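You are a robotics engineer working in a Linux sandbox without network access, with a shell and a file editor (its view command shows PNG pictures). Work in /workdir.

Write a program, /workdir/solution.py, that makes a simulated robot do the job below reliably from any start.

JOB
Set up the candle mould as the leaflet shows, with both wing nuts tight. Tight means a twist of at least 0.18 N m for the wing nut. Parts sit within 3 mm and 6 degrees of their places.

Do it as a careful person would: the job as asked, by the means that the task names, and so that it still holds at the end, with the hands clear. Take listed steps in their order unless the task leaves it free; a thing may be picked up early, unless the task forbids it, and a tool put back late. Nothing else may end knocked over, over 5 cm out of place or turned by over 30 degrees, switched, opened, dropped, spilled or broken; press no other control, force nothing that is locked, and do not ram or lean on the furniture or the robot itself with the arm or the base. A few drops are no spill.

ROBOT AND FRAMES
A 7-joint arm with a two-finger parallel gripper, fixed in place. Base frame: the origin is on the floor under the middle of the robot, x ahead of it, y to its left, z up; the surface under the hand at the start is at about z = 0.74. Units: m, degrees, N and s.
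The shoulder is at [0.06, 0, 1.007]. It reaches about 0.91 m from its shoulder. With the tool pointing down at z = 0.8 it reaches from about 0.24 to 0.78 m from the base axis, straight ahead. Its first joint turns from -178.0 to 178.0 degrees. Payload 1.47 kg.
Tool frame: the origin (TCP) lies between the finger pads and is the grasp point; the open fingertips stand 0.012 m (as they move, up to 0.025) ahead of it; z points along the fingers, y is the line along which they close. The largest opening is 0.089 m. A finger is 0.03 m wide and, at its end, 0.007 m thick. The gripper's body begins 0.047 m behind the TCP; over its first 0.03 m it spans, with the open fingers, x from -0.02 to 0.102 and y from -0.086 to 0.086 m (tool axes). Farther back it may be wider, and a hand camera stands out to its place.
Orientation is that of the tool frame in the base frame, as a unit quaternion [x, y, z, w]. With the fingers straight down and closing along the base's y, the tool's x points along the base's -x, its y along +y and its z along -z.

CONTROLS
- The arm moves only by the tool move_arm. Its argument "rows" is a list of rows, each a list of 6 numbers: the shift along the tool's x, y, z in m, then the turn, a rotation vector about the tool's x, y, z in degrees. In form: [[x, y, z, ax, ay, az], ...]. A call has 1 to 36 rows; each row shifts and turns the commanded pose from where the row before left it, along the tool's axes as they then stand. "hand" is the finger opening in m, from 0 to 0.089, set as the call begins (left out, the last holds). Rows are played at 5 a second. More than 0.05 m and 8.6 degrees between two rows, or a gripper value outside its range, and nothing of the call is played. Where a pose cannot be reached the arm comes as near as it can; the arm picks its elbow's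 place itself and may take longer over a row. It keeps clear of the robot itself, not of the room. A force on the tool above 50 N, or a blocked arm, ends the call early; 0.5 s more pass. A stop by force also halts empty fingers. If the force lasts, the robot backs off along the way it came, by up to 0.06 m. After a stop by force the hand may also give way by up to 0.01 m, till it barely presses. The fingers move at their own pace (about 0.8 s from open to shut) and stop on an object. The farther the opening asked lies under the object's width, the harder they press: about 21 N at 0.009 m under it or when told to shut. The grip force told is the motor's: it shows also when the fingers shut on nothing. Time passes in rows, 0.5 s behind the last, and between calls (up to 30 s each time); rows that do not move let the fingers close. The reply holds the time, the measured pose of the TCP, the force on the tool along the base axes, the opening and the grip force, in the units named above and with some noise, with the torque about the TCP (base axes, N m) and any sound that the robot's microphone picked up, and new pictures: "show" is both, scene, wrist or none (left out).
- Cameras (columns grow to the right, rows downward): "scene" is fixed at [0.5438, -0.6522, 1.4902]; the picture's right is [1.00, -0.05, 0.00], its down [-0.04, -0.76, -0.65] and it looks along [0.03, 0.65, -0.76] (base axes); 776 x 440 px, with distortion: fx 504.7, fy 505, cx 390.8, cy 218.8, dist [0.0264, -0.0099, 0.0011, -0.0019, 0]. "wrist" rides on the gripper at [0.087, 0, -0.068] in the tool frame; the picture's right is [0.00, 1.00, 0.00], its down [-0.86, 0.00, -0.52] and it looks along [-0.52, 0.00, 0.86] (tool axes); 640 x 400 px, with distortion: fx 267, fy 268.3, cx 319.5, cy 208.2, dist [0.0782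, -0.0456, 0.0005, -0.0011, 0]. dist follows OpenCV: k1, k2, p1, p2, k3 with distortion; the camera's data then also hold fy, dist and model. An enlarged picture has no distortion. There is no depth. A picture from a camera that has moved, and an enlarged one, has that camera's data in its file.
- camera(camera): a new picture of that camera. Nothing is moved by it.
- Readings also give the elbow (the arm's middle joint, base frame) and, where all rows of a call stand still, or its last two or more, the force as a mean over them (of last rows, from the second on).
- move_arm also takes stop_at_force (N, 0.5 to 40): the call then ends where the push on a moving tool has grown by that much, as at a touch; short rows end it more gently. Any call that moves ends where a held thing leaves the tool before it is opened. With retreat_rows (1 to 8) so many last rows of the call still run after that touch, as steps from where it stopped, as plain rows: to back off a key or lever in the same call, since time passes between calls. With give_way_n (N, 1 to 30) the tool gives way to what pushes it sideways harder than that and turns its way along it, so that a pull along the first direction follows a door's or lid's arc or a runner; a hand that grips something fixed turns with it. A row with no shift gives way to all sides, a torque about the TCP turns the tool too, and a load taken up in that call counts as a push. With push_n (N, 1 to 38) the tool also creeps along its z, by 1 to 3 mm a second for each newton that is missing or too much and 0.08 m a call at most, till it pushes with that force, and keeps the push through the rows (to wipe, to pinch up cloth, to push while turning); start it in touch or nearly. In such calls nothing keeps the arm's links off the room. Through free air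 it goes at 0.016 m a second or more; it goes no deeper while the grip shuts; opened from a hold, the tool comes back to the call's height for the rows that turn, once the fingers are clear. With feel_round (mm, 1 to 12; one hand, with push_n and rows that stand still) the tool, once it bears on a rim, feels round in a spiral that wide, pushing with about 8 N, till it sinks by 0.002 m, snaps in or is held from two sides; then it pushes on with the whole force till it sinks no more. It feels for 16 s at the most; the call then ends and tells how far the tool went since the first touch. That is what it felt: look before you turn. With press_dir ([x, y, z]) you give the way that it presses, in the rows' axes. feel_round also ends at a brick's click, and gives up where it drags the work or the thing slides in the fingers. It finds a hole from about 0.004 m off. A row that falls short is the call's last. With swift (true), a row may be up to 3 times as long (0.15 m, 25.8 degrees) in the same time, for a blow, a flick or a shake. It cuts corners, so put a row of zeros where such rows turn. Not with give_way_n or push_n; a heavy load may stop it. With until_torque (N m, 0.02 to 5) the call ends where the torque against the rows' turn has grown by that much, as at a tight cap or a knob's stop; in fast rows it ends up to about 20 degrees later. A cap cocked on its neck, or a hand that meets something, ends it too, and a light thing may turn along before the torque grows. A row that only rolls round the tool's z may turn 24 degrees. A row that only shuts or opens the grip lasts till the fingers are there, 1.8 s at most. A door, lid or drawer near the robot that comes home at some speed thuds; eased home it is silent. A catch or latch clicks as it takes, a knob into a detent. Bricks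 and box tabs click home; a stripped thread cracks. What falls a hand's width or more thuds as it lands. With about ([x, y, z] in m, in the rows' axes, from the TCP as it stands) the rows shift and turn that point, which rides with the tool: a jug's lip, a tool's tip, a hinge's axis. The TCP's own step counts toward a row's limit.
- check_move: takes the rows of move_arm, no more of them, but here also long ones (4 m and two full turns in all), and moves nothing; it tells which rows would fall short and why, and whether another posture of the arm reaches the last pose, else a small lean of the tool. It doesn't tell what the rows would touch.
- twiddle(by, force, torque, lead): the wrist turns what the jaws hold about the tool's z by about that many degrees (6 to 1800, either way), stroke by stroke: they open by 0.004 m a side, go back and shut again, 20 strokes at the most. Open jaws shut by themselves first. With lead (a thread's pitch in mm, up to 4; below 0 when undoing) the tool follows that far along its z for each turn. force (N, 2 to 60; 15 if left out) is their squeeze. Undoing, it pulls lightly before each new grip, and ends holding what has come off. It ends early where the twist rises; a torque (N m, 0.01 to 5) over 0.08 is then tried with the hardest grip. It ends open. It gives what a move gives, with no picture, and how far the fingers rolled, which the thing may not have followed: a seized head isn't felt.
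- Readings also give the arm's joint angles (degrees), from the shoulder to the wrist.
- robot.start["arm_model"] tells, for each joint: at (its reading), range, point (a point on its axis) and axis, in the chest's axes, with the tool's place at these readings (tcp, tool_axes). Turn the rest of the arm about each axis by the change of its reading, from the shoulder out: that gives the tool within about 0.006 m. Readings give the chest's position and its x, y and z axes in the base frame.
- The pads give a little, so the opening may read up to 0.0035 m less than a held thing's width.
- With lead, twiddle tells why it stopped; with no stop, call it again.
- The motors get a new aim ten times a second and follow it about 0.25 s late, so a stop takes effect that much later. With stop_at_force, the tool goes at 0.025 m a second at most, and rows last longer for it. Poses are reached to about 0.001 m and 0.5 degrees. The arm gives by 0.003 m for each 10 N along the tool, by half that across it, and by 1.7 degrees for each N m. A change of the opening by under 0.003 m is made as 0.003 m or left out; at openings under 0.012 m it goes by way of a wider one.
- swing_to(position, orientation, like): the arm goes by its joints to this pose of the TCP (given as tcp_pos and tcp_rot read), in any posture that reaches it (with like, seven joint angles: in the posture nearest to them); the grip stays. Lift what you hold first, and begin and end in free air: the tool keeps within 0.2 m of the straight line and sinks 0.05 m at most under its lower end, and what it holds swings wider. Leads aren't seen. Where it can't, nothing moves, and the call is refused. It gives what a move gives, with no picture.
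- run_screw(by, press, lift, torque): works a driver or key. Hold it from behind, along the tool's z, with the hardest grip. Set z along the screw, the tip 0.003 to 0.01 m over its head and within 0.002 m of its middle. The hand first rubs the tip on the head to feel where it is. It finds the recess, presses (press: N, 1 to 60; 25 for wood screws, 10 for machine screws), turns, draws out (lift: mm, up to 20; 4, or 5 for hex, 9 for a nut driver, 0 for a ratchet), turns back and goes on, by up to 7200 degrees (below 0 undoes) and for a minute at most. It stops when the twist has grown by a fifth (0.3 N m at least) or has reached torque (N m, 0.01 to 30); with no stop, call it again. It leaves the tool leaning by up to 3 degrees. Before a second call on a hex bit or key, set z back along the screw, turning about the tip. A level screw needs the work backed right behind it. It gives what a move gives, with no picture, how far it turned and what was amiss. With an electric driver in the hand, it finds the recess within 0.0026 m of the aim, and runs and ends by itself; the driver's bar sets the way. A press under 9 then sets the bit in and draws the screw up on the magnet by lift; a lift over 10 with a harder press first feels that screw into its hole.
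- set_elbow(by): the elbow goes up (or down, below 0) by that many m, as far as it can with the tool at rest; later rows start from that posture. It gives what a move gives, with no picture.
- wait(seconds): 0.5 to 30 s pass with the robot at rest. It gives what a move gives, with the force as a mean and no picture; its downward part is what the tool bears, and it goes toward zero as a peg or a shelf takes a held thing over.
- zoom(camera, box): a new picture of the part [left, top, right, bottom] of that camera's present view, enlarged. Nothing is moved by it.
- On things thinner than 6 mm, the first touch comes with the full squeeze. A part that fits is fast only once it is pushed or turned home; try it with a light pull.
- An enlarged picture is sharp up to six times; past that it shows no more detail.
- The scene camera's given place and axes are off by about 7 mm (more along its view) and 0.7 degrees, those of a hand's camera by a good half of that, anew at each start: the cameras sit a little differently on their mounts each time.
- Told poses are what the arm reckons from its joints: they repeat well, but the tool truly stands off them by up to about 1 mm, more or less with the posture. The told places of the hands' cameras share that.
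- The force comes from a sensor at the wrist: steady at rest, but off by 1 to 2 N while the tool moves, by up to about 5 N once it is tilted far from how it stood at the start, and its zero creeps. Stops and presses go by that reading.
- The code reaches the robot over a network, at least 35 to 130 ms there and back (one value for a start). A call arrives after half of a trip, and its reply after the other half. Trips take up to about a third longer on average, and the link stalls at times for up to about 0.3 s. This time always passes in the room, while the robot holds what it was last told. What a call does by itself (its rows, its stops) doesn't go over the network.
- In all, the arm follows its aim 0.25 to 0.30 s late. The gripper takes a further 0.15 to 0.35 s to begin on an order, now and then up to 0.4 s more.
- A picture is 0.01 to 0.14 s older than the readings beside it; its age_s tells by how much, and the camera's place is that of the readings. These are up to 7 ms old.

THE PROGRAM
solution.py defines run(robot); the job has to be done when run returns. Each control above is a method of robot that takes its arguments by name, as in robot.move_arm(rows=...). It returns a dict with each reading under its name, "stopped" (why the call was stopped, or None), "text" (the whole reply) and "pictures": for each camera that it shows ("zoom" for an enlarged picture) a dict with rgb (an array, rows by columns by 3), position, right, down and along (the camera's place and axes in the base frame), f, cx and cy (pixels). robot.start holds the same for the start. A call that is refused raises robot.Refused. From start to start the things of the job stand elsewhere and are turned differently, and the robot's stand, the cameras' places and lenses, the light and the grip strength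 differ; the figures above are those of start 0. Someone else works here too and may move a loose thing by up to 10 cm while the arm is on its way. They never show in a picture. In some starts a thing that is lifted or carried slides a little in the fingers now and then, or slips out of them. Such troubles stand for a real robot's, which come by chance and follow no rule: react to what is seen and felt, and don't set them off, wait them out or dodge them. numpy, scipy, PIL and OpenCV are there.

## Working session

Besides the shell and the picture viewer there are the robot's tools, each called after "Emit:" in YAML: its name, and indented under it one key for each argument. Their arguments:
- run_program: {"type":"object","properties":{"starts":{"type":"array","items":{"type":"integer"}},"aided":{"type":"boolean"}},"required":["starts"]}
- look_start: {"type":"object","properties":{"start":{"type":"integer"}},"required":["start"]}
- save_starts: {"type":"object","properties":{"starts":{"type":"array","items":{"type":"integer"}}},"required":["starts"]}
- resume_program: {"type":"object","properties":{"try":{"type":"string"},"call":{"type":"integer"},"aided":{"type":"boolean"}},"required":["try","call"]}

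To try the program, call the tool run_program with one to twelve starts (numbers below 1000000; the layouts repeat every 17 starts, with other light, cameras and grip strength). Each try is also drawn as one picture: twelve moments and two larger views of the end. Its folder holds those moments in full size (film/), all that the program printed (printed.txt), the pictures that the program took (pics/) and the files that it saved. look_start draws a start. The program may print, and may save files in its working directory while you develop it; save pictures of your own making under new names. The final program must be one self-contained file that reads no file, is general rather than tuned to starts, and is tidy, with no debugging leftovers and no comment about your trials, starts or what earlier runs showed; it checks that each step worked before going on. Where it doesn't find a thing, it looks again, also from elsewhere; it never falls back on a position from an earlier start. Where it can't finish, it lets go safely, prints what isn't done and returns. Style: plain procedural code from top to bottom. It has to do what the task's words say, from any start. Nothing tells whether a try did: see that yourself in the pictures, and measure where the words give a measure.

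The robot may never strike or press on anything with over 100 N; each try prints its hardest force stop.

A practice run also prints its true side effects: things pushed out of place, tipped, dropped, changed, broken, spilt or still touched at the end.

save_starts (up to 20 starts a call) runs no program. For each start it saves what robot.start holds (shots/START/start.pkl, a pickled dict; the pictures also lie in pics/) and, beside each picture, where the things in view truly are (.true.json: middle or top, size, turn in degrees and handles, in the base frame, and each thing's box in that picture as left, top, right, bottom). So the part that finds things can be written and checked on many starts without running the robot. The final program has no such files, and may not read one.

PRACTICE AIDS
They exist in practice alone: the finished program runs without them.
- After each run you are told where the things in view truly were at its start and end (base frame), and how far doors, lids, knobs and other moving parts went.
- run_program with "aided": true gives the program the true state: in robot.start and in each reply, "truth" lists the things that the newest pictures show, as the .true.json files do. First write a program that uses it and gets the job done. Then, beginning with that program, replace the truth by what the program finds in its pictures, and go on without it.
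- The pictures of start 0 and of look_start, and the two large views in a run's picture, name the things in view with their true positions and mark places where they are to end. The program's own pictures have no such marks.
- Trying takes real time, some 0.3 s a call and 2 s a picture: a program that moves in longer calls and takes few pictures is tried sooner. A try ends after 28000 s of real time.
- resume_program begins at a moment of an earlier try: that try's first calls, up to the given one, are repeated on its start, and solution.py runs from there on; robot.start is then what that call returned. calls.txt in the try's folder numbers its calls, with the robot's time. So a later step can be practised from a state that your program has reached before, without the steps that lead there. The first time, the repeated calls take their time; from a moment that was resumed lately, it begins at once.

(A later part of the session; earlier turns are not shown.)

```bash
cd /workdir && cat src/b_vision.py
```

```text
# ---------------------------------------------------------------- fitting models to pictures

def picture_record(view, tool, riders):
    """A picture made ready for edge work; riders are the meshes and poses of the hand and its load."""
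    told = np.eye(4)
    told[:3] = np.array([view['right'], view['down'], view['along'], view['position']]).T
    image = cv2.GaussianBlur(np.log(view['rgb'].astype(np.float32) + 25), (0, 0), 0.9)
    grain = np.median(norm(image[:, 2:] - image[:, :-2], axis=2)) / 2
    return dict(image=image, floor=max(0.005, 2 * grain), tool=tool, mount=inv(tool) @ told,
                riders=riders, f=view['f'], centre=np.array([view['cx'], view['cy']]))


def camera_pose(pic):
    return pic['tool'] @ S['mount_error'] @ pic['mount']


def project(pic, P):
    Q = apply(inv(camera_pose(pic)), P)
    return Q[..., :2] / np.maximum(Q[..., 2:], 0.01) * pic['f'] + pic['centre']


def hidden(m, eye, P):
    """Which of the points P the mesh hides from the eye, all in the mesh's frame."""
    height = ((eye - m['V'][m['F'][:, 0]]) * m['N']).sum(1)
    corners, rays = m['V'][m['F'][height > 0]] - eye, P - eye
    behind = rays @ m['N'][height > 0].T + height[height > 0] < -1.5e-4
    for i in range(4):
        behind &= rays @ np.cross(corners[:, i], corners[:, (i + 1) % 4]).T <= 1e-14
    return behind.any(1)


def outline(m, eye, gap):
    """Points on the edges of a mesh that the eye sees, gap radians apart, and the edges' directions."""
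    V, E = m['V'], m['E']
    front = ((eye - V[m['F'][:, 0]]) * m['N']).sum(1) > 0
    a, b = front[E[:, 2]], front[E[:, 3]]
    E = E[(a != b) | (a & b & m['sharp'])]
    start, step = V[E[:, 0]], V[E[:, 1]] - V[E[:, 0]]
    ends = np.cumsum(norm(unit(start - eye) - unit(start + step - eye), axis=1))
    at = np.arange(gap / 2, ends[-1], gap)
    i = np.searchsorted(ends, at)
    P = start[i] + step[i] * (1 - (ends[i] - at) / np.diff(ends, prepend=0)[i])[:, None]
    seen = ~hidden(m, eye, P)
    return P[seen], unit(step[i][seen])


def visible_edges(pic, model, pose, covers):
    """The thing's edge points that the picture shows: places, pixels and normals in the picture."""
    eye = camera_pose(pic)[:3, 3]
    P, D = outline(model, apply(inv(pose), eye), 4 / pic['f'])
    P, D = apply(pose, P), D @ pose[:3, :3].T
    u = project(pic, P)
    seen = ((u > 5) & (u < np.array(pic['image'].shape[1::-1]) - 6)).all(1)
    for m, T in pic['riders'] + covers:
        to_middle, rays = apply(T, m['middle']) - eye, unit(P - eye)
        near = seen & (norm(np.cross(rays, to_middle), axis=1) < m['radius'])
        if near.any():
            seen[near] = ~hidden(m, apply(inv(T), eye), apply(inv(T), P[near]))
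    return P[seen], u[seen], unit(project(pic, P + 1e-4 * D) - u)[seen, ::-1] * [1, -1]


def nearest_edges(pic, u, normals, reach):
    """Looks along each normal for the picture's edge: its offset in pixels and a weight."""
    k = np.arange(-reach - 2, reach + 3)
    profile = 0
    for aside in (-2, 0, 2):
        xy = (u + aside * normals[:, ::-1] * [1, -1])[:, None] + k[:, None] * normals[:, None]
        profile = profile + cv2.remap(pic['image'], xy.astype(np.float32), None, cv2.INTER_LINEAR,
                                      borderMode=cv2.BORDER_REPLICATE) / 3
    slope = norm(profile[:, 2:] - profile[:, :-2], axis=2) / 2
    mid, k = slope[:, 1:-1], k[2:-2]
    weight = (mid >= slope[:, :-2]) * (mid > slope[:, 2:]) * mid ** 2 / (mid ** 2 + (2 * pic['floor']) ** 2)
    i, j = np.arange(len(u)), np.argmax(weight * mid ** 0.25 * np.exp(-1.4 * (k / reach) ** 2), axis=1)
    left, top, right = slope[i, j], slope[i, j + 1], slope[i, j + 2]
    between = np.clip(0.5 * (left - right) / np.minimum(left - 2 * top + right, -1e-9), -0.5, 0.5)
    return k[j] + between, weight[i, j]


def twist(step, axes, about):
    """The motion that shifts by step[:3] mm and turns by step[3:] degrees along the axes, about a point."""
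    frame = placed(axes, about)
    return frame @ shift(*step[:3] / 1000) @ turn(*step[3:]) @ inv(frame)


def covering(*but):
    return [(MODELS[t['kind']], t['pose']) for name, t in THINGS.items()
            if name not in but and t['pose'] is not None]


def fit(pics, kind, pose, play, span, covers, axes=np.eye(4), mount_play=None):
    """Moves the pose, by about play (mm and degrees along the axes), till the model's edges lie on the
    pictures' edges, which may be span metres away. With mount_play the camera's mount is fitted too.
    Returns the pose and the share of its visible edges that the pictures bear out."""
    sigma = np.array([*play, *(mount_play or [1e-4] * 6)], float)
    moved, middle = np.zeros(12), MODELS[kind]['middle']
    for part in (1, 1, 0.6, 0.4, 0.25, 0.15, 0.1, 0.05):
        J, offsets, weights, scales = [], [], [], []
        for pic in pics:
            P, u, normals = visible_edges(pic, MODELS[kind], pose, covers)
            if len(P) < 5:
                continue
            camera = camera_pose(pic)
            Q = apply(inv(camera), P)
            reach = int(np.clip(span * part * pic['f'] / np.median(Q[:, 2]), 2, 40))
            offset, weight = nearest_edges(pic, u, normals, reach)
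            g = np.column_stack([normals, -(normals * Q[:, :2]).sum(1) / Q[:, 2]]) * pic['f'] / Q[:, 2:]
            g = g @ camera[:3, :3].T
            A, B = axes[:3, :3], pic['tool'][:3, :3]
            J.append(np.hstack([g @ A / 1000, np.radians(np.cross(P - apply(pose, middle), g) @ A),
                                -g @ B / 1000, -np.radians(np.cross(P - camera[:3, 3], g) @ B)]))
            offsets.append(offset)
            weights.append(weight)
            scales.append(np.full(len(P), max(0.7, reach / 4)))
        if not J:
            return pose, 0.0
        J, offsets, weights, scales = map(np.concatenate, (J, offsets, weights, scales))
        step = np.zeros(12)
        for width in (3, 2, 1.5, 1, 1):
            w = 0.1 * weights / scales ** 2 / (1 + ((offsets - J @ step) / scales / width) ** 2)
            step = np.linalg.solve(J.T @ (J * w[:, None]) + np.diag(sigma ** -2),
                                   J.T @ (w * offsets) - moved / sigma ** 2)
        moved += step
        pose = twist(step[:6], axes, apply(pose, middle)) @ pose
        if mount_play:
            S['mount_error'] = twist(step[6:], np.eye(4), LENS) @ S['mount_error']
    return pose, support(pics, kind, pose, covers)[0]


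def support(pics, kind, pose, covers):
    """The share of the thing's visible edge points at which the pictures have a like edge, and their number."""
    agree = []
    for pic in pics:
        P, u, normals = visible_edges(pic, MODELS[kind], pose, covers)
        if len(P) >= 5:
            slack = max(1.0, 0.0005 * pic['f'] / norm(P.mean(0) - camera_pose(pic)[:3, 3]))
            offset, weight = nearest_edges(pic, u, normals, int(slack) + 1)
            at = (u + offset[:, None] * normals)[None].astype(np.float32)
            c, s = cv2.remap(edge_field(pic), at, None, cv2.INTER_LINEAR)[0].T
            along = (c * (normals[:, 0] ** 2 - normals[:, 1] ** 2) + s * 2 * normals.prod(1)) / (np.hypot(c, s) + 1e-9)
            agree.append(weight * (abs(offset) < slack + 0.3) * np.clip(2 * along - 0.7, 0, 1))
    agree = np.concatenate(agree or [[]])
    return agree.sum() / (len(agree) + 10), len(agree)


# ---------------------------------------------------------------- searching for things

def edge_field(pic):
    """The picture's colour gradient with its angle doubled, so that opposite gradients agree."""
    if 'field' not in pic:
        gx, gy = (cv2.Sobel(pic['image'], cv2.CV_32F, *d) / 8 for d in ((1, 0), (0, 1)))
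        pic['field'] = np.dstack([(gx * gx - gy * gy).sum(2), 2 * (gx * gy).sum(2)])
    return pic['field']


def unexplained(pic, covers):
    """The picture without the edges of the known things."""
    known = np.zeros(pic['image'].shape[:2], np.uint8)
    for m, T in covers:
        P, u, _ = visible_edges(pic, m, T, covers)
        for distance, pixel in zip(norm(P - camera_pose(pic)[:3, 3], axis=1), u.round().astype(int).tolist()):
            cv2.circle(known, pixel, int(2.8 + 0.0007 * pic['f'] / distance), 1, -1)
    return dict(pic, field=edge_field(pic) * (1 - known[..., None]))


def edge_rays(pic, covers):
    """Rays to the picture's edges that no known thing explains, and the mask of what is left to see."""
    field = edge_field(pic)
    size = np.sqrt(norm(field, axis=2))
    free = np.zeros(size.shape, np.uint8)
    free[3:-3, 3:-3] = 1
    for m, T in pic['riders'] + covers:
        for piece in m['pieces']:
            hull = cv2.convexHull(np.clip(project(pic, apply(T, piece)), -1e4, 1e4).astype(np.int32))
            cv2.fillConvexPoly(free, hull, 0)
            cv2.polylines(free, [hull], True, 0, 4)
    y, x = np.nonzero(free * (size > pic['floor']))
    angle = np.arctan2(field[y, x, 1], field[y, x, 0]) / 2
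    dx, dy = np.round(np.cos(angle)).astype(int), np.round(np.sin(angle)).astype(int)
    ridge = (size[y, x] >= size[y + dy, x + dx]) & (size[y, x] > size[y - dy, x - dx])
    x, y, angle = x[ridge], y[ridge], angle[ridge]
    camera = camera_pose(pic)
    rays = [np.column_stack([(np.column_stack(u) - pic['centre']) / pic['f'], np.ones(len(x))]) @ camera[:3, :3].T
            for u in ((x, y), (x - np.sin(angle), y + np.cos(angle)))]
    weight = size[y, x] ** 2 / (size[y, x] ** 2 + (2.5 * pic['floor']) ** 2)
    ok = rays[0][:, 2] < -0.3
    return dict(pic=pic, free=free, eye=camera[:3, 3], weight=weight[ok], rays=[r[ok] / r[ok, 2:] for r in rays])


def from_above(pic, image, corner, shape, cell, z):
    """An image of the picture's size, laid onto a grid at the level z."""
    lens = np.array([[pic['f'], 0, pic['centre'][0]], [0, pic['f'], pic['centre'][1]], [0, 0, 1]])
    grid = np.array([[0, cell, corner[0]], [cell, 0, corner[1]], [0, 0, z], [0, 0, 1]])
    return cv2.warpPerspective(image, lens @ inv(camera_pose(pic))[:3] @ grid, shape[::-1],
                               flags=cv2.WARP_INVERSE_MAP | cv2.INTER_LINEAR)


def edge_layer(views, corner, shape, cell, z):
    """The views' edges laid onto the level z: per cell, the mean of their doubled directions."""
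    total, seen = np.zeros((*shape, 2), np.float32), np.zeros(shape, np.float32)
    for view in views:
        a, b = (view['eye'][:2] + r[:, :2] * (z - view['eye'][2]) for r in view['rays'])
        i, d = np.round((a - corner) / cell).astype(int), (b - a) @ [1, 1j]
        ok = ((i >= 0) & (i < shape)).all(1)
        vote = (view['weight'] * d * d / abs(d) / cell)[ok]
        layer = np.dstack([np.bincount(i[ok] @ [shape[1], 1], v, shape[0] * shape[1]).reshape(shape)
                           for v in (vote.real, vote.imag)]).astype(np.float32)
        layer = cv2.GaussianBlur(layer, (0, 0), 1.0) * 3.5
        free = from_above(view['pic'], view['free'], corner, shape, cell, z)
        total += layer * (free / np.maximum(1, norm(layer, axis=2)))[..., None]
        seen += free
    return np.moveaxis(total / (seen + 0.7)[..., None], 2, 0).copy()


def top_views(m, rests, cell):
    """The model's edges as seen from above, for each rest and yaw: the pose, edge points and directions in twelfths."""
    for rest in rests:
        P, D = outline(m, apply(inv(rest), np.array([0.0007, 0.0011, 10])), max(0.002, m['radius'] / 14) / 10)
        P, D = apply(rest, P), D @ rest[:3, :3].T
        P, heading = P[P[:, 2] < 0.1], np.degrees(np.arctan2(D[:, 1], D[:, 0]))[P[:, 2] < 0.1]
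        period = m['period'] if abs(rest[2, 2]) > 0.999 else 360
        step = min(15, np.degrees(2 * cell / norm(P[:, :2], axis=1).max()))
        for yaw in np.linspace(0, period, int(np.ceil(period / step)), endpoint=False):
            yield turn(z=yaw) @ rest, apply(turn(z=yaw), P), np.round((heading + yaw) / 15).astype(int) % 12


def likely_poses(pics, kind, rests, low, high, cell, covers, count):
    """Slides the model's top views through the box from low to high; returns a spread of the best poses."""
    m, step = MODELS[kind], np.array([cell, cell, 2 * cell])
    templates = [(pose, np.round(P / step).astype(int), D) for pose, P, D in top_views(m, rests, cell)]
    cells = np.vstack([t[1] for t in templates])
    first, size = cells.min(0), np.maximum(1, np.ceil((np.array(high) - low) / step)).astype(int)
    corner, shape = low + first * step, tuple(int(n) for n in size + np.ptp(cells, axis=0))
    views, doubled = [edge_rays(pic, covers) for pic in pics], np.radians(30 * np.arange(12))
    match = np.zeros((12, shape[2], *shape[:2]), np.int16)
    for k in np.unique(np.unique(cells[:, 2] - first[2])[:, None] + np.arange(size[2])):
        layer = edge_layer(views, corner[:2], shape[:2], cell, corner[2] + k * step[2])
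        match[:, k] = 64 * np.tensordot(np.float32([np.cos(doubled), np.sin(doubled)]).T, layer, 1)
    poses, scores, apart = [], [], max(2, int(0.01 / cell))
    for pose, cells, directions in templates:
        score = np.zeros(size[[2, 0, 1]], np.int16)
        for (i, j, k), d in zip((cells - first).tolist(), directions.tolist()):
            score += match[d, k:k + size[2], i:i + size[0], j:j + size[1]]
        for _ in range(3):
            k, i, j = np.unravel_index(np.argmax(score), score.shape)
            poses.append(placed(pose, pose[:3, 3] + low + step * (i, j, k)))
            scores.append(max(1, score[k, i, j]) / len(cells))
            score[:, max(0, i - apart):i + apart + 1, max(0, j - apart):j + apart + 1] = 0
    marks = apply(np.array(poses), np.vstack([m['middle'], m['V'].min(0), m['V'].max(0)]))
    found, scores = [], np.array(scores)
    for _ in range(count):
        best = np.argmax(scores)
        found.append(poses[best])
        distance = norm(marks - marks[best], axis=2)
        scores *= np.where(distance[:, 0] < 0.012, 0.8, 1) * (distance.max(1) > 3 * cell)
    return found


def blobs(pics, low, high, covers, count):
    """Places on the table where edges of all directions crowd together, as on a small unknown thing."""
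    cell = 0.002
    shape = tuple(int(n) for n in (np.array(high) - low)[:2] / cell)
    total, seen = np.zeros(shape, np.float32), np.zeros(shape, np.float32)
    for pic in pics:
        free, image = (from_above(pic, a, low, shape, cell, S['table'] + 0.008)
                       for a in (edge_rays(pic, covers)['free'], pic['image']))
        gx, gy = (cv2.Sobel(image, cv2.CV_32F, *d) / 8 for d in ((1, 0), (0, 1)))
        z = ((gx + 1j * gy) ** 2).sum(2)
        z *= cv2.erode(free, np.ones((3, 3))) / (abs(z) + 0.03 ** 2)
        size, c, s, share = (cv2.GaussianBlur(a.astype(np.float32), (0, 0), 4) for a in (abs(z), z.real, z.imag, free))
        total += size - np.hypot(c, s)
        seen += share
    score = total / (seen + 0.7)
    score -= 1.5 * cv2.GaussianBlur(score, (0, 0), 20)
    places = []
    for _ in range(count):
        i, j = np.unravel_index(np.argmax(score), shape)
        places.append(np.array([low[0] + i * cell, low[1] + j * cell, S['table']]))
        score[max(0, i - 14):i + 15, max(0, j - 14):j + 15] = -1
    return places
```

```bash
cd /workdir && cat src/c_motion.py src/d_plan.py
```

```text
# ---------------------------------------------------------------- the arm's posture and room

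def posture(T):
    """The arm with its elbow up at the tool poses T: its stretch, its last three joints, elbow and wrist."""
    x, z, tcp = T[..., :3, 0], T[..., :3, 2], T[..., :3, 3] - SHOULDER
    offset = unit(np.cross(z, np.cross(UP, tcp)))
    for _ in range(6):
        wrist = tcp - 0.247 * z - 0.076 * offset
        stretch, out = norm(wrist, axis=-1, keepdims=True), unit(wrist)
        side = unit(np.cross(UP, out))
        along = np.minimum((0.2977 ** 2 - 0.3512 ** 2 + stretch ** 2) / (2 * stretch), 0.2977)
        elbow = along * out + np.sqrt(np.maximum(0.2977 ** 2 - along ** 2, 0)) * np.cross(out, side)
        forearm = unit(unit(wrist - elbow) + 0.226 * np.cross(side, unit(wrist - elbow)))
        hinge = unit(np.cross(forearm, z))
        offset = unit(offset + 2 * np.cross(z, hinge))
    return dict(stretch=stretch[..., 0], swivel=angle(side, hinge, forearm), bend=angle(forearm, z, hinge),
                roll=angle(offset, x, z), elbow=elbow + SHOULDER, wrist=wrist + SHOULDER)


def strain(T):
    """How awkward the tool poses are for the arm; 100 or more where it cannot take them."""
    arm = posture(T)
    shares = [(arm['stretch'] - 0.58) / 0.065, (0.33 - arm['stretch']) / 0.1, (35 - arm['bend']) / 23,
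              abs(arm['swivel']) / 125, abs(arm['roll']) / 160]
    return sum(np.maximum(share, 0) ** 4 + 100 * (share > 1) for share in shares)


def height_map(margin, *but):
    """The tops of all things over a grid on the table, widened by margin."""
    heights = np.zeros((360, 500), np.float32)
    for m, pose in covering(*but):
        P = apply(pose, m['fine'])
        np.maximum.at(heights, map_cells(P), P[:, 2])
    size = 2 * round(margin / MAP_CELL) + 1
    return cv2.dilate(heights, cv2.getStructuringElement(cv2.MORPH_ELLIPSE, (size, size)))


def map_cells(P):
    return (np.clip(P[..., 0] / MAP_CELL, 0, 359).astype(int),
            np.clip(P[..., 1] / MAP_CELL + 250, 0, 499).astype(int))


def body_points(T, width, load=()):
    """Points on the hand, on its load (given in the tool frame) and under the forearm, for each pose."""
    arm = posture(T)
    spine = [arm['wrist'] + t * (arm['elbow'] - arm['wrist']) for t in np.arange(0, 0.7, 0.07)]
    spine += [arm['wrist'] + t * (T[:, :3, 3] - 0.247 * T[:, :3, 2] - arm['wrist']) for t in (0.33, 0.67, 1)]
    under = [(x, y, -np.sqrt(0.058 ** 2 - x * x - y * y)) for x in np.arange(-4, 5) * 0.0125
             for y in np.arange(-4, 5) * 0.0125 if np.hypot(x, y) < 0.058]
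    forearm = (np.stack(spine, 1)[:, :, None] + under).reshape(len(T), -1, 3)
    return np.hstack([apply(T, np.vstack([hand_model(width)['coarse'], *load])), forearm])


def crowding(P, maps):
    """How near each set of points comes to the things; 100 or more where it would touch one."""
    cells, cost = map_cells(P), 0
    for heights, above, weight in zip(maps, (-0.0007, 0.005, 0.012), (100, 1.5, 0.5)):
        count = (P[..., 2] < heights[cells] + above).sum(-1)
        cost = cost + weight * count ** 0.25
    return cost


def room(*but):
    return [height_map(margin, *but) for margin in (0.004, 0.008, 0.02)]


# ---------------------------------------------------------------- moving

def keep(reply):
    S['reply'], S['width'] = reply, reply['gripper_width']
    S['tool'] = shift(*reply['tcp_pos']) @ turn(*Rotation.from_quat(reply['tcp_rot']).as_rotvec(degrees=True))


def follow(path, **options):
    """Moves the tool through the poses; returns why it stopped early, or None."""
    for first in range(0, len(path), 36):
        poses = [S['aim'], *path[first:first + 36]]
        steps = [inv(a) @ b for a, b in zip(poses, poses[1:])]
        keep(S['robot'].move_arm(rows=[[*T[:3, 3].tolist(), *rotvec(T).tolist()] for T in steps], **options))
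        stop = S['reply']['stopped'] or next((key for key in S['reply'] if 'out of reach' in key), None)
        S['aim'] = S['tool'] if stop else poses[-1]
        if stop:
            return stop
    return None


def line(start, goal, step=0.03, degrees=7.0):
    spin = rotvec(inv(start) @ goal)
    way = goal[:3, 3] - start[:3, 3]
    count = int(max(1, np.ceil(norm(way) / step), np.ceil(norm(spin) / degrees)))
    return [placed(start @ turn(*spin * t), start[:3, 3] + way * t) for t in np.arange(1, count + 1) / count]


def glide(path, **options):
    """Moves through free air and comes to rest; the reading then trims the commanded pose's estimate."""
    stop = follow([*path, path[-1]], **options)
    check_grip()
    if stop:
        if 'out of reach' in stop:
            unwind()
        raise RuntimeError('the arm was stopped on its way: ' + stop)
    error = inv(S['aim']) @ S['tool']
    gain = 0.15 if norm(error[:3, 3]) < 0.002 and norm(rotvec(error)) < 1.5 else 1.0
    S['aim'] = S['aim'] @ shift(*gain * error[:3, 3]) @ turn(*gain * rotvec(error))


def swing_home():
    keep(S['robot'].swing_to(position=HOME[:3, 3].tolist(), orientation=[1, 0, 0, 0], like=[0, 0, 0, 100, 0, 78, 0]))
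    S['aim'] = S['tool']


def unwind():
    """Lifts the hand clear, rolling it off its joint's end, and gives the arm its plain posture again."""
    roll = S['reply']['joint angles'][6]
    high = placed(S['aim'] @ turn(z=-roll / 4 * (abs(roll) > 165)), [*S['aim'][:2, 3], HOME[2, 3]])
    follow(within_reach(np.array(line(S['aim'], high))))
    swing_home()


def sink(depth, force, step=0.002):
    """Lowers the tool by depth at most, till it pushes with that force; tells whether it met something."""
    start = S['aim']
    stop = follow(line(start, shift(z=-depth) @ start, step), stop_at_force=force)
    if stop and norm(S['tool'][:2, 3] - start[:2, 3]) < 0.003:
        S['aim'] = placed(start, [*start[:2, 3], S['tool'][2, 3]])
    return bool(stop)


def rise(height, step=0.02, **options):
    glide(within_reach(np.array(line(S['aim'], shift(z=height) @ S['aim'], step))), **options)


def set_hand(width):
    follow([S['aim']] * 2, hand=float(width))


def check_grip():
    """Raises if the thing in the hand has left it."""
    if S['held'] and S['width'] < squeeze_for(S['held']['grip']['width']) + 0.0012:
        name = S['held']['name']
        THINGS[name]['last'], S['held'] = S['tool'] @ S['held']['pose'], None
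        raise RuntimeError(f'the {name} slipped out of the fingers')


def within_reach(path):
    """Draws those poses toward the shoulder for which the arm is too short."""
    for _ in range(3):
        excess = np.maximum(posture(path)['stretch'] - 0.6455, 0)
        path[:, :2, 3] -= excess[:, None] * unit(path[:, :2, 3] - SHOULDER[:2])
    return path


def polar(T):
    """A tool pose as azimuth, radius and height about the shoulder, its lean there, and its roll."""
    heading = azimuth(T[:3, 3])
    local = turn(z=-heading) @ T
    lean = unit(np.cross(-UP, local[:3, 2])) * tilt(local @ turn(x=180))
    roll = rotvec(inv(turn(*lean) @ turn(x=180)) @ local)[2]
    return np.array([heading, norm(T[:2, 3] - SHOULDER[:2]), T[2, 3], *lean[:2], roll])


def from_polar(heading, radius, height, lean_x, lean_y, roll):
    return (shift(*SHOULDER[:2], height) @ turn(z=heading) @ shift(x=radius) @ turn(lean_x, lean_y)
            @ turn(x=180) @ turn(z=roll))


def sweep(a, b, lane=()):
    """Tool poses round the shoulder from one polar pose to another, by way of the lane's corners."""
    corners = np.array([a[:2], *lane, b[:2]])
    legs = norm(np.diff(corners, axis=0) * [np.radians(corners[:, 1].max()), 1], axis=1)
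    along, change = np.cumsum([0, *legs + 1e-6]), b - a
    spin = norm([*change[3:5], abs(change[5]) + abs(change[0])])
    t = np.linspace(0, 1, 1 + int(np.ceil(max(along[-1] / 0.035, spin / 7.5))))
    poses = a + t[:, None] * change
    poses[:, :2] = np.column_stack([np.interp(t * along[-1], along, c) for c in corners.T])
    return within_reach(np.array([from_polar(*pose) for pose in poses]))


def track(goal, load, heights):
    """The way to the goal as seen from above: it rolls the way that the last joint allows,
    and takes a load round other things rather than over them."""
    a, ends = polar(S['aim']), [polar(goal) + [0, 0, 0, 0, 0, winding] for winding in (0, 360, -360)]
    b = min(ends, key=lambda b: ((abs(np.diff(posture(sweep(a, b))['roll'])) > 180).sum(), abs(b[5] - a[5])))
    if not load:
        return sweep(a, b)
    paths = [sweep(a, b)] + [sweep(a, b, [(heading, radius), (b[0], radius)])
                             for heading in np.linspace(a[0], b[0], 3) for radius in np.arange(0.33, 0.8, 0.04)]
    over = [(heights[map_cells(apply(path[1:], load[0]))] > 0).mean(1) ** 0.5 for path in paths]
    return paths[np.argmin([norm(np.diff(path[:, :3, 3], axis=0), axis=1) @ (1 + 8 * share) + 0.003 * strain(path).sum()
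                            for path, share in zip(paths, over)])]


def route(goal, width):
    """The way up, and the way on over all things and down to the goal. A load is lifted no sooner than need be."""
    held, start = S['held'], S['aim']
    load = [apply(held['pose'], MODELS[THINGS[held['name']]['kind']]['coarse'])] if held else []
    heights = height_map(0.024)
    path = track(goal, load, heights)
    straight = path[:, 2, 3].copy()
    path[:, 2, 3] = straight.min()
    for _ in range(3):
        P = body_points(within_reach(path), width, load)
        lack = (np.maximum(heights[map_cells(P)], S['table']) + 0.02 - P[..., 2]).max(1)
        path[:, 2, 3] = np.minimum(path[:, 2, 3] + np.maximum(lack, 0), max(1.15, start[2, 3]))
    level = maximum_filter1d(path[:, 2, 3], 3)
    if held:
        level[[0, -1]] = np.maximum(level[[0, -1]], straight[[0, -1]])
        path[:, 2, 3] = np.minimum(np.maximum.accumulate(level), np.maximum.accumulate(level[::-1])[::-1])
    else:
        path[:, 2, 3] = np.maximum(straight, level.max())
    poses = [placed(start, [*start[:2, 3], path[0, 2, 3]]), *path[1:-1], placed(goal, [*goal[:2, 3], path[-1, 2, 3]]), goal]
    onward = [T for a, b in zip(poses, poses[1:]) if abs(a - b).max() > 1e-6 for T in line(a, b, 0.04, 8.2)]
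    return within_reach(np.array(line(start, poses[0]))), within_reach(np.array(onward or [goal]))


def travel(goal, hand=None):
    """Takes the tool to the goal; the opening changes and the elbow is raised once the hand is clear."""
    up, onward = route(goal, max(S['width'], hand or 0))
    sag = posture(S['aim'])['elbow'][2] - S['reply']['elbow'][2]
    if sag < 0.012 and (hand is None or abs(hand - S['width']) < 0.003):
        glide([*up, *onward])
        return
    if norm(up[-1][:3, 3] - S['aim'][:3, 3]) > 0.001:
        glide(up)
    if sag >= 0.012:
        keep(S['robot'].set_elbow(by=float(sag) + 0.01))
    glide([*onward, *[goal] * (5 - len(onward))], **({} if hand is None else dict(hand=hand)))


# ---------------------------------------------------------------- choosing grips

def grip(point, heading, pitch, width, depth, aside=0, skew=0, cost=0.0, final=False):
    """A grip in the thing's frame: the point lies depth behind the fingertips and aside of the pads' middle.
    With a final grip the thing can be put into its place; the others serve to move or turn it first."""
    pose = (shift(*np.array(point) / 1000) @ turn(z=heading) @ turn(y=pitch) @ turn(x=180 + skew)
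            @ shift(-aside / 1000, 0, depth / 1000 - reach_of_tips(width / 1000)))
    return dict(pose=pose, heading=heading, width=width / 1000, skew=skew, cost=cost, final=final)


def prism_grips(kind):
    n, grips = SIDES[kind.split()[0]], []
    for heading in range(0, 360, 180 // n if n <= 6 else 15):
        corners = n <= 6 and heading % (360 // n) != 0
        width = 46 / np.cos(np.pi / n) if corners else 46
        if 'tube' in kind:
            grips += [grip((0, 0, 72), heading, pitch, width, depth, cost=3 * corners + (14 - depth) / 8,
                           final=not corners and abs(pitch) <= 20 and depth == 14)
                      for pitch, depth in product([*range(-60, 61, 5), *range(-130, 131, 20)], (14, 6))]
            continue
        grips += [grip((0, 0, 10.5), heading, pitch, width, depth, aside,
                       cost=3 * corners + abs(aside) / 16 + (14 - depth) / 10)
                  for pitch in range(-180, 180, 10) for depth, aside in ((14, 0), (6, 0), (5, 7), (5, -7))]
        for pitch, aside in product((-10, -5, 0, 5, 10), (-9, -5, 0, 5, 9)):
            lean = np.sin(np.radians(pitch))
            if not corners and (n <= 6 or abs(aside) < 9):
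                grips.append(grip((0, 0, 13), heading, pitch, width, 4.5 - 15 * abs(lean) + aside * lean, aside,
                                  cost=abs(pitch) / 10 + abs(aside) / 9, final=True))
    return grips


def grips_for(kind):
    if kind == 'bridge':
        return [grip((x, 0, 8 + abs(skew) / 5), heading, pitch, 20, 5 - abs(skew) / 8, 8 * np.sign(pitch), skew,
                     cost=abs(x) / 40 + abs(skew) / 7, final=x == pitch == skew == 0)
                for x, heading, pitch, skew in product((0, -35, 35), (0, 180), range(-30, 31, 10),
                                                       (0, -5, 5, -10, 10, -15, 15))]
    if kind == 'pin':
        return ([grip((0, 0, 85), heading, pitch, 4.8, 10, cost=abs(pitch) / 20, final=True)
                 for heading, pitch in product(range(0, 360, 15), range(-45, 21, 5))]
                + [grip((0, 0, z), heading, side * pitch, 4.8, 3.5, cost=abs(pitch - 90) / 12 + abs(z - 62) / 25,
                        final=side < 0 and z > 50)
                   for z, heading, side, pitch in product((35, 62, 80), range(0, 360, 15), (-1, 1),
                                                          (50, 60, 70, 80, 85, 90, 100, 115))])
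    if kind == 'nut':
        grips = [grip((0, 0, 12), heading, pitch, 40, 5 + abs(skew) / 10, aside, skew,
                      cost=abs(pitch + 70) / 10 * (pitch != 0) + abs(skew) / 8, final=True)
                 for heading, skew in product((-90, 90), (0, -8, 8, -13, 13))
                 for pitch, aside in ((-70, 5.8), (-80, 5), (-60, 7.5), (0, 0))]
        return grips + [grip((0, 0, 12), heading, side * (90 + lean), 40, 5.5 - abs(lean) / 40,
                             side * np.clip(lean * 0.3, -9, 9), skew, cost=abs(skew) / 3)
                        for heading, side, lean, skew in product((-90, 90), (-1, 1), range(-40, 51, 10),
                                                                 (0, -4, 4, -8, 8))]
    return prism_grips(kind)


def opening_for(width):
    return min(0.0885, width + (0.0105 if width == 0.04 else 0.016))


def squeeze_for(width):
    return max(0.0, width - 0.012)


def lowest(tools, width):
    """The height of the open or shut hand's lowest point; its body counts with a margin."""
    corners = np.vstack([hand_model(w)['corners'] for w in (width, opening_for(width))])
    return (apply(tools, corners)[..., 2] - 0.1 * np.maximum(0, -corners[:, 2])).min(-1)


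def floor_of(name):
    return max(S['table'], corners_of(name)[:, 2].min() - 0.0005)


def pick_options(name, maps):
    """The usable grips on the thing where it is, the easiest first."""
    kind, pose = THINGS[name]['kind'], THINGS[name]['pose']
    if 'grips' not in MODELS[kind]:
        MODELS[kind]['grips'] = grips_for(kind)
    options = []
    for width, final in {(g['width'], g['final']) for g in MODELS[kind]['grips']}:
        grips = [g for g in MODELS[kind]['grips'] if (g['width'], g['final']) == (width, final)]
        tools = pose @ np.array([g['pose'] for g in grips])
        lift = np.maximum(0, floor_of(name) + (0 if kind in ('nut', 'pin') else 0.0015) - lowest(tools, width))
        tools[:, 2, 3] += lift
        lean = 180 - tilt(tools)
        cost = (np.array([g['cost'] for g in grips]) + strain(tools) + (lean / 35) ** 2 + 800 * lift
                + THINGS[name]['misses'] * np.random.default_rng(THINGS[name]['misses']).random(len(grips))
                + 100 * ((lean > 62) | (lift > 0.003) | (abs(tools[:, 2, 1]) > 0.45)))
        best = [i for i in np.argsort(cost)[:150] if cost[i] < 100]
        if best:
            cost[best] += crowding(body_points(tools[best], opening_for(width)), maps)
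        options += [dict(grips[i], pose=inv(pose) @ tools[i], cost=cost[i]) for i in best if cost[i] < 100]
    return sorted(options, key=lambda g: g['cost'])


def plan_insertion(name, options, maps):
    """The easiest final grip, with the way round that the thing is to sit."""
    thing, plans = THINGS[name], []
    period = {'pin': 15, 'nut': 15}.get(thing['kind'], MODELS[thing['kind']]['period'])
    seats = np.array([thing['at'] @ turn(z=yaw) for yaw in range(0, 360, period)])
    for option in [g for g in options if g['final']]:
        if any(plan['total'] <= option['cost'] for plan in plans):
            break
        tools = THINGS[thing['onto']]['pose'] @ seats @ option['pose']
        cost = strain(tools) + crowding(body_points(tools, opening_for(option['width'])), maps)
        if cost.min() < 100:
            plans.append(dict(option, seat=seats[np.argmin(cost)], total=option['cost'] + cost.min()))
    return min(plans, key=lambda plan: plan['total'], default=None)


def free_spots(name):
    """A few clear places on the table within easy reach."""
    clear = cv2.distanceTransform((height_map(0, name) == 0).astype(np.uint8), cv2.DIST_L2, 5) * MAP_CELL
    P = np.array([apply(turn(z=heading), np.array([radius, 0, 0])) + [*SHOULDER[:2], S['table']]
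                  for heading, radius in product(range(-48, 49, 6), (0.36, 0.41, 0.46, 0.51, 0.56, 0.61))])
    P = P[P[:, 0] > 0.38]
    score = (np.minimum(clear[map_cells(P)], 0.15) - 0.05 * norm(P - THINGS[name]['last'][:3, 3], axis=1)
             - 0.2 * abs(norm(P[:, :2] - SHOULDER[:2], axis=1) - 0.48))
    return P[np.argsort(-score)[:4]]


def plan_move(name, options, maps):
    """The easiest way to set the thing down at a free spot, so that it is easier to take from there."""
    kind, plans = THINGS[name]['kind'], []
    m, spots = MODELS[kind], free_spots(name)
    lies = {'pin': {95.2: 0, -95.2: 0}, 'nut': {90: 0, -90: 0}, 'bridge': {0: 0}}.get(kind, {0: 0, 90: 8, -90: 8})
    for pitch, extra in lies.items():
        tried = 0
        for option in options:
            rest = turn(y=pitch) @ turn(z=-option['heading'])
            rest = placed(rest, [*-apply(rest, m['middle'])[:2], -apply(rest, m['V'])[:, 2].min()])
            tool = shift(z=S['table']) @ rest @ option['pose']
            if tilt(tool) < 118 or lowest(tool, option['width']) < S['table'] - 0.001 or tried == 6:
                continue
            tried += 1
            poses = np.array([shift(*p) @ turn(z=azimuth(p) + yaw) @ rest for p in spots for yaw in range(0, 360, 30)])
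            tools = poses @ option['pose']
            load = [apply(inv(option['pose']), m['coarse'])]
            cost = (option['cost'] + extra + ((180 - tilt(tool)) / 35) ** 2 + strain(tools)
                    + crowding(body_points(tools, opening_for(option['width']), load), maps)
                    + 2 * abs((poses[:, :2, 2] * unit(poses[:, :2, 3] - SHOULDER[:2])).sum(1))
                    + np.repeat(np.arange(len(spots)), 12) * 0.1)
            if cost.min() < 100:
                plans.append(dict(option, final=False, spot=poses[np.argmin(cost)], total=cost.min()))
    return min(plans, key=lambda plan: plan['total'], default=None)


def plan_for(name):
    """Straight into its place if that is easy, else to a free spot first; None if neither will do."""
    maps = room(name)
    options = pick_options(name, maps)
    direct = plan_insertion(name, options, maps)
    if direct and (direct['cost'] < options[0]['cost'] + 4 or THINGS[name]['on'] or THINGS[name]['moved']):
        return direct
    return plan_move(name, options, maps) or direct
```

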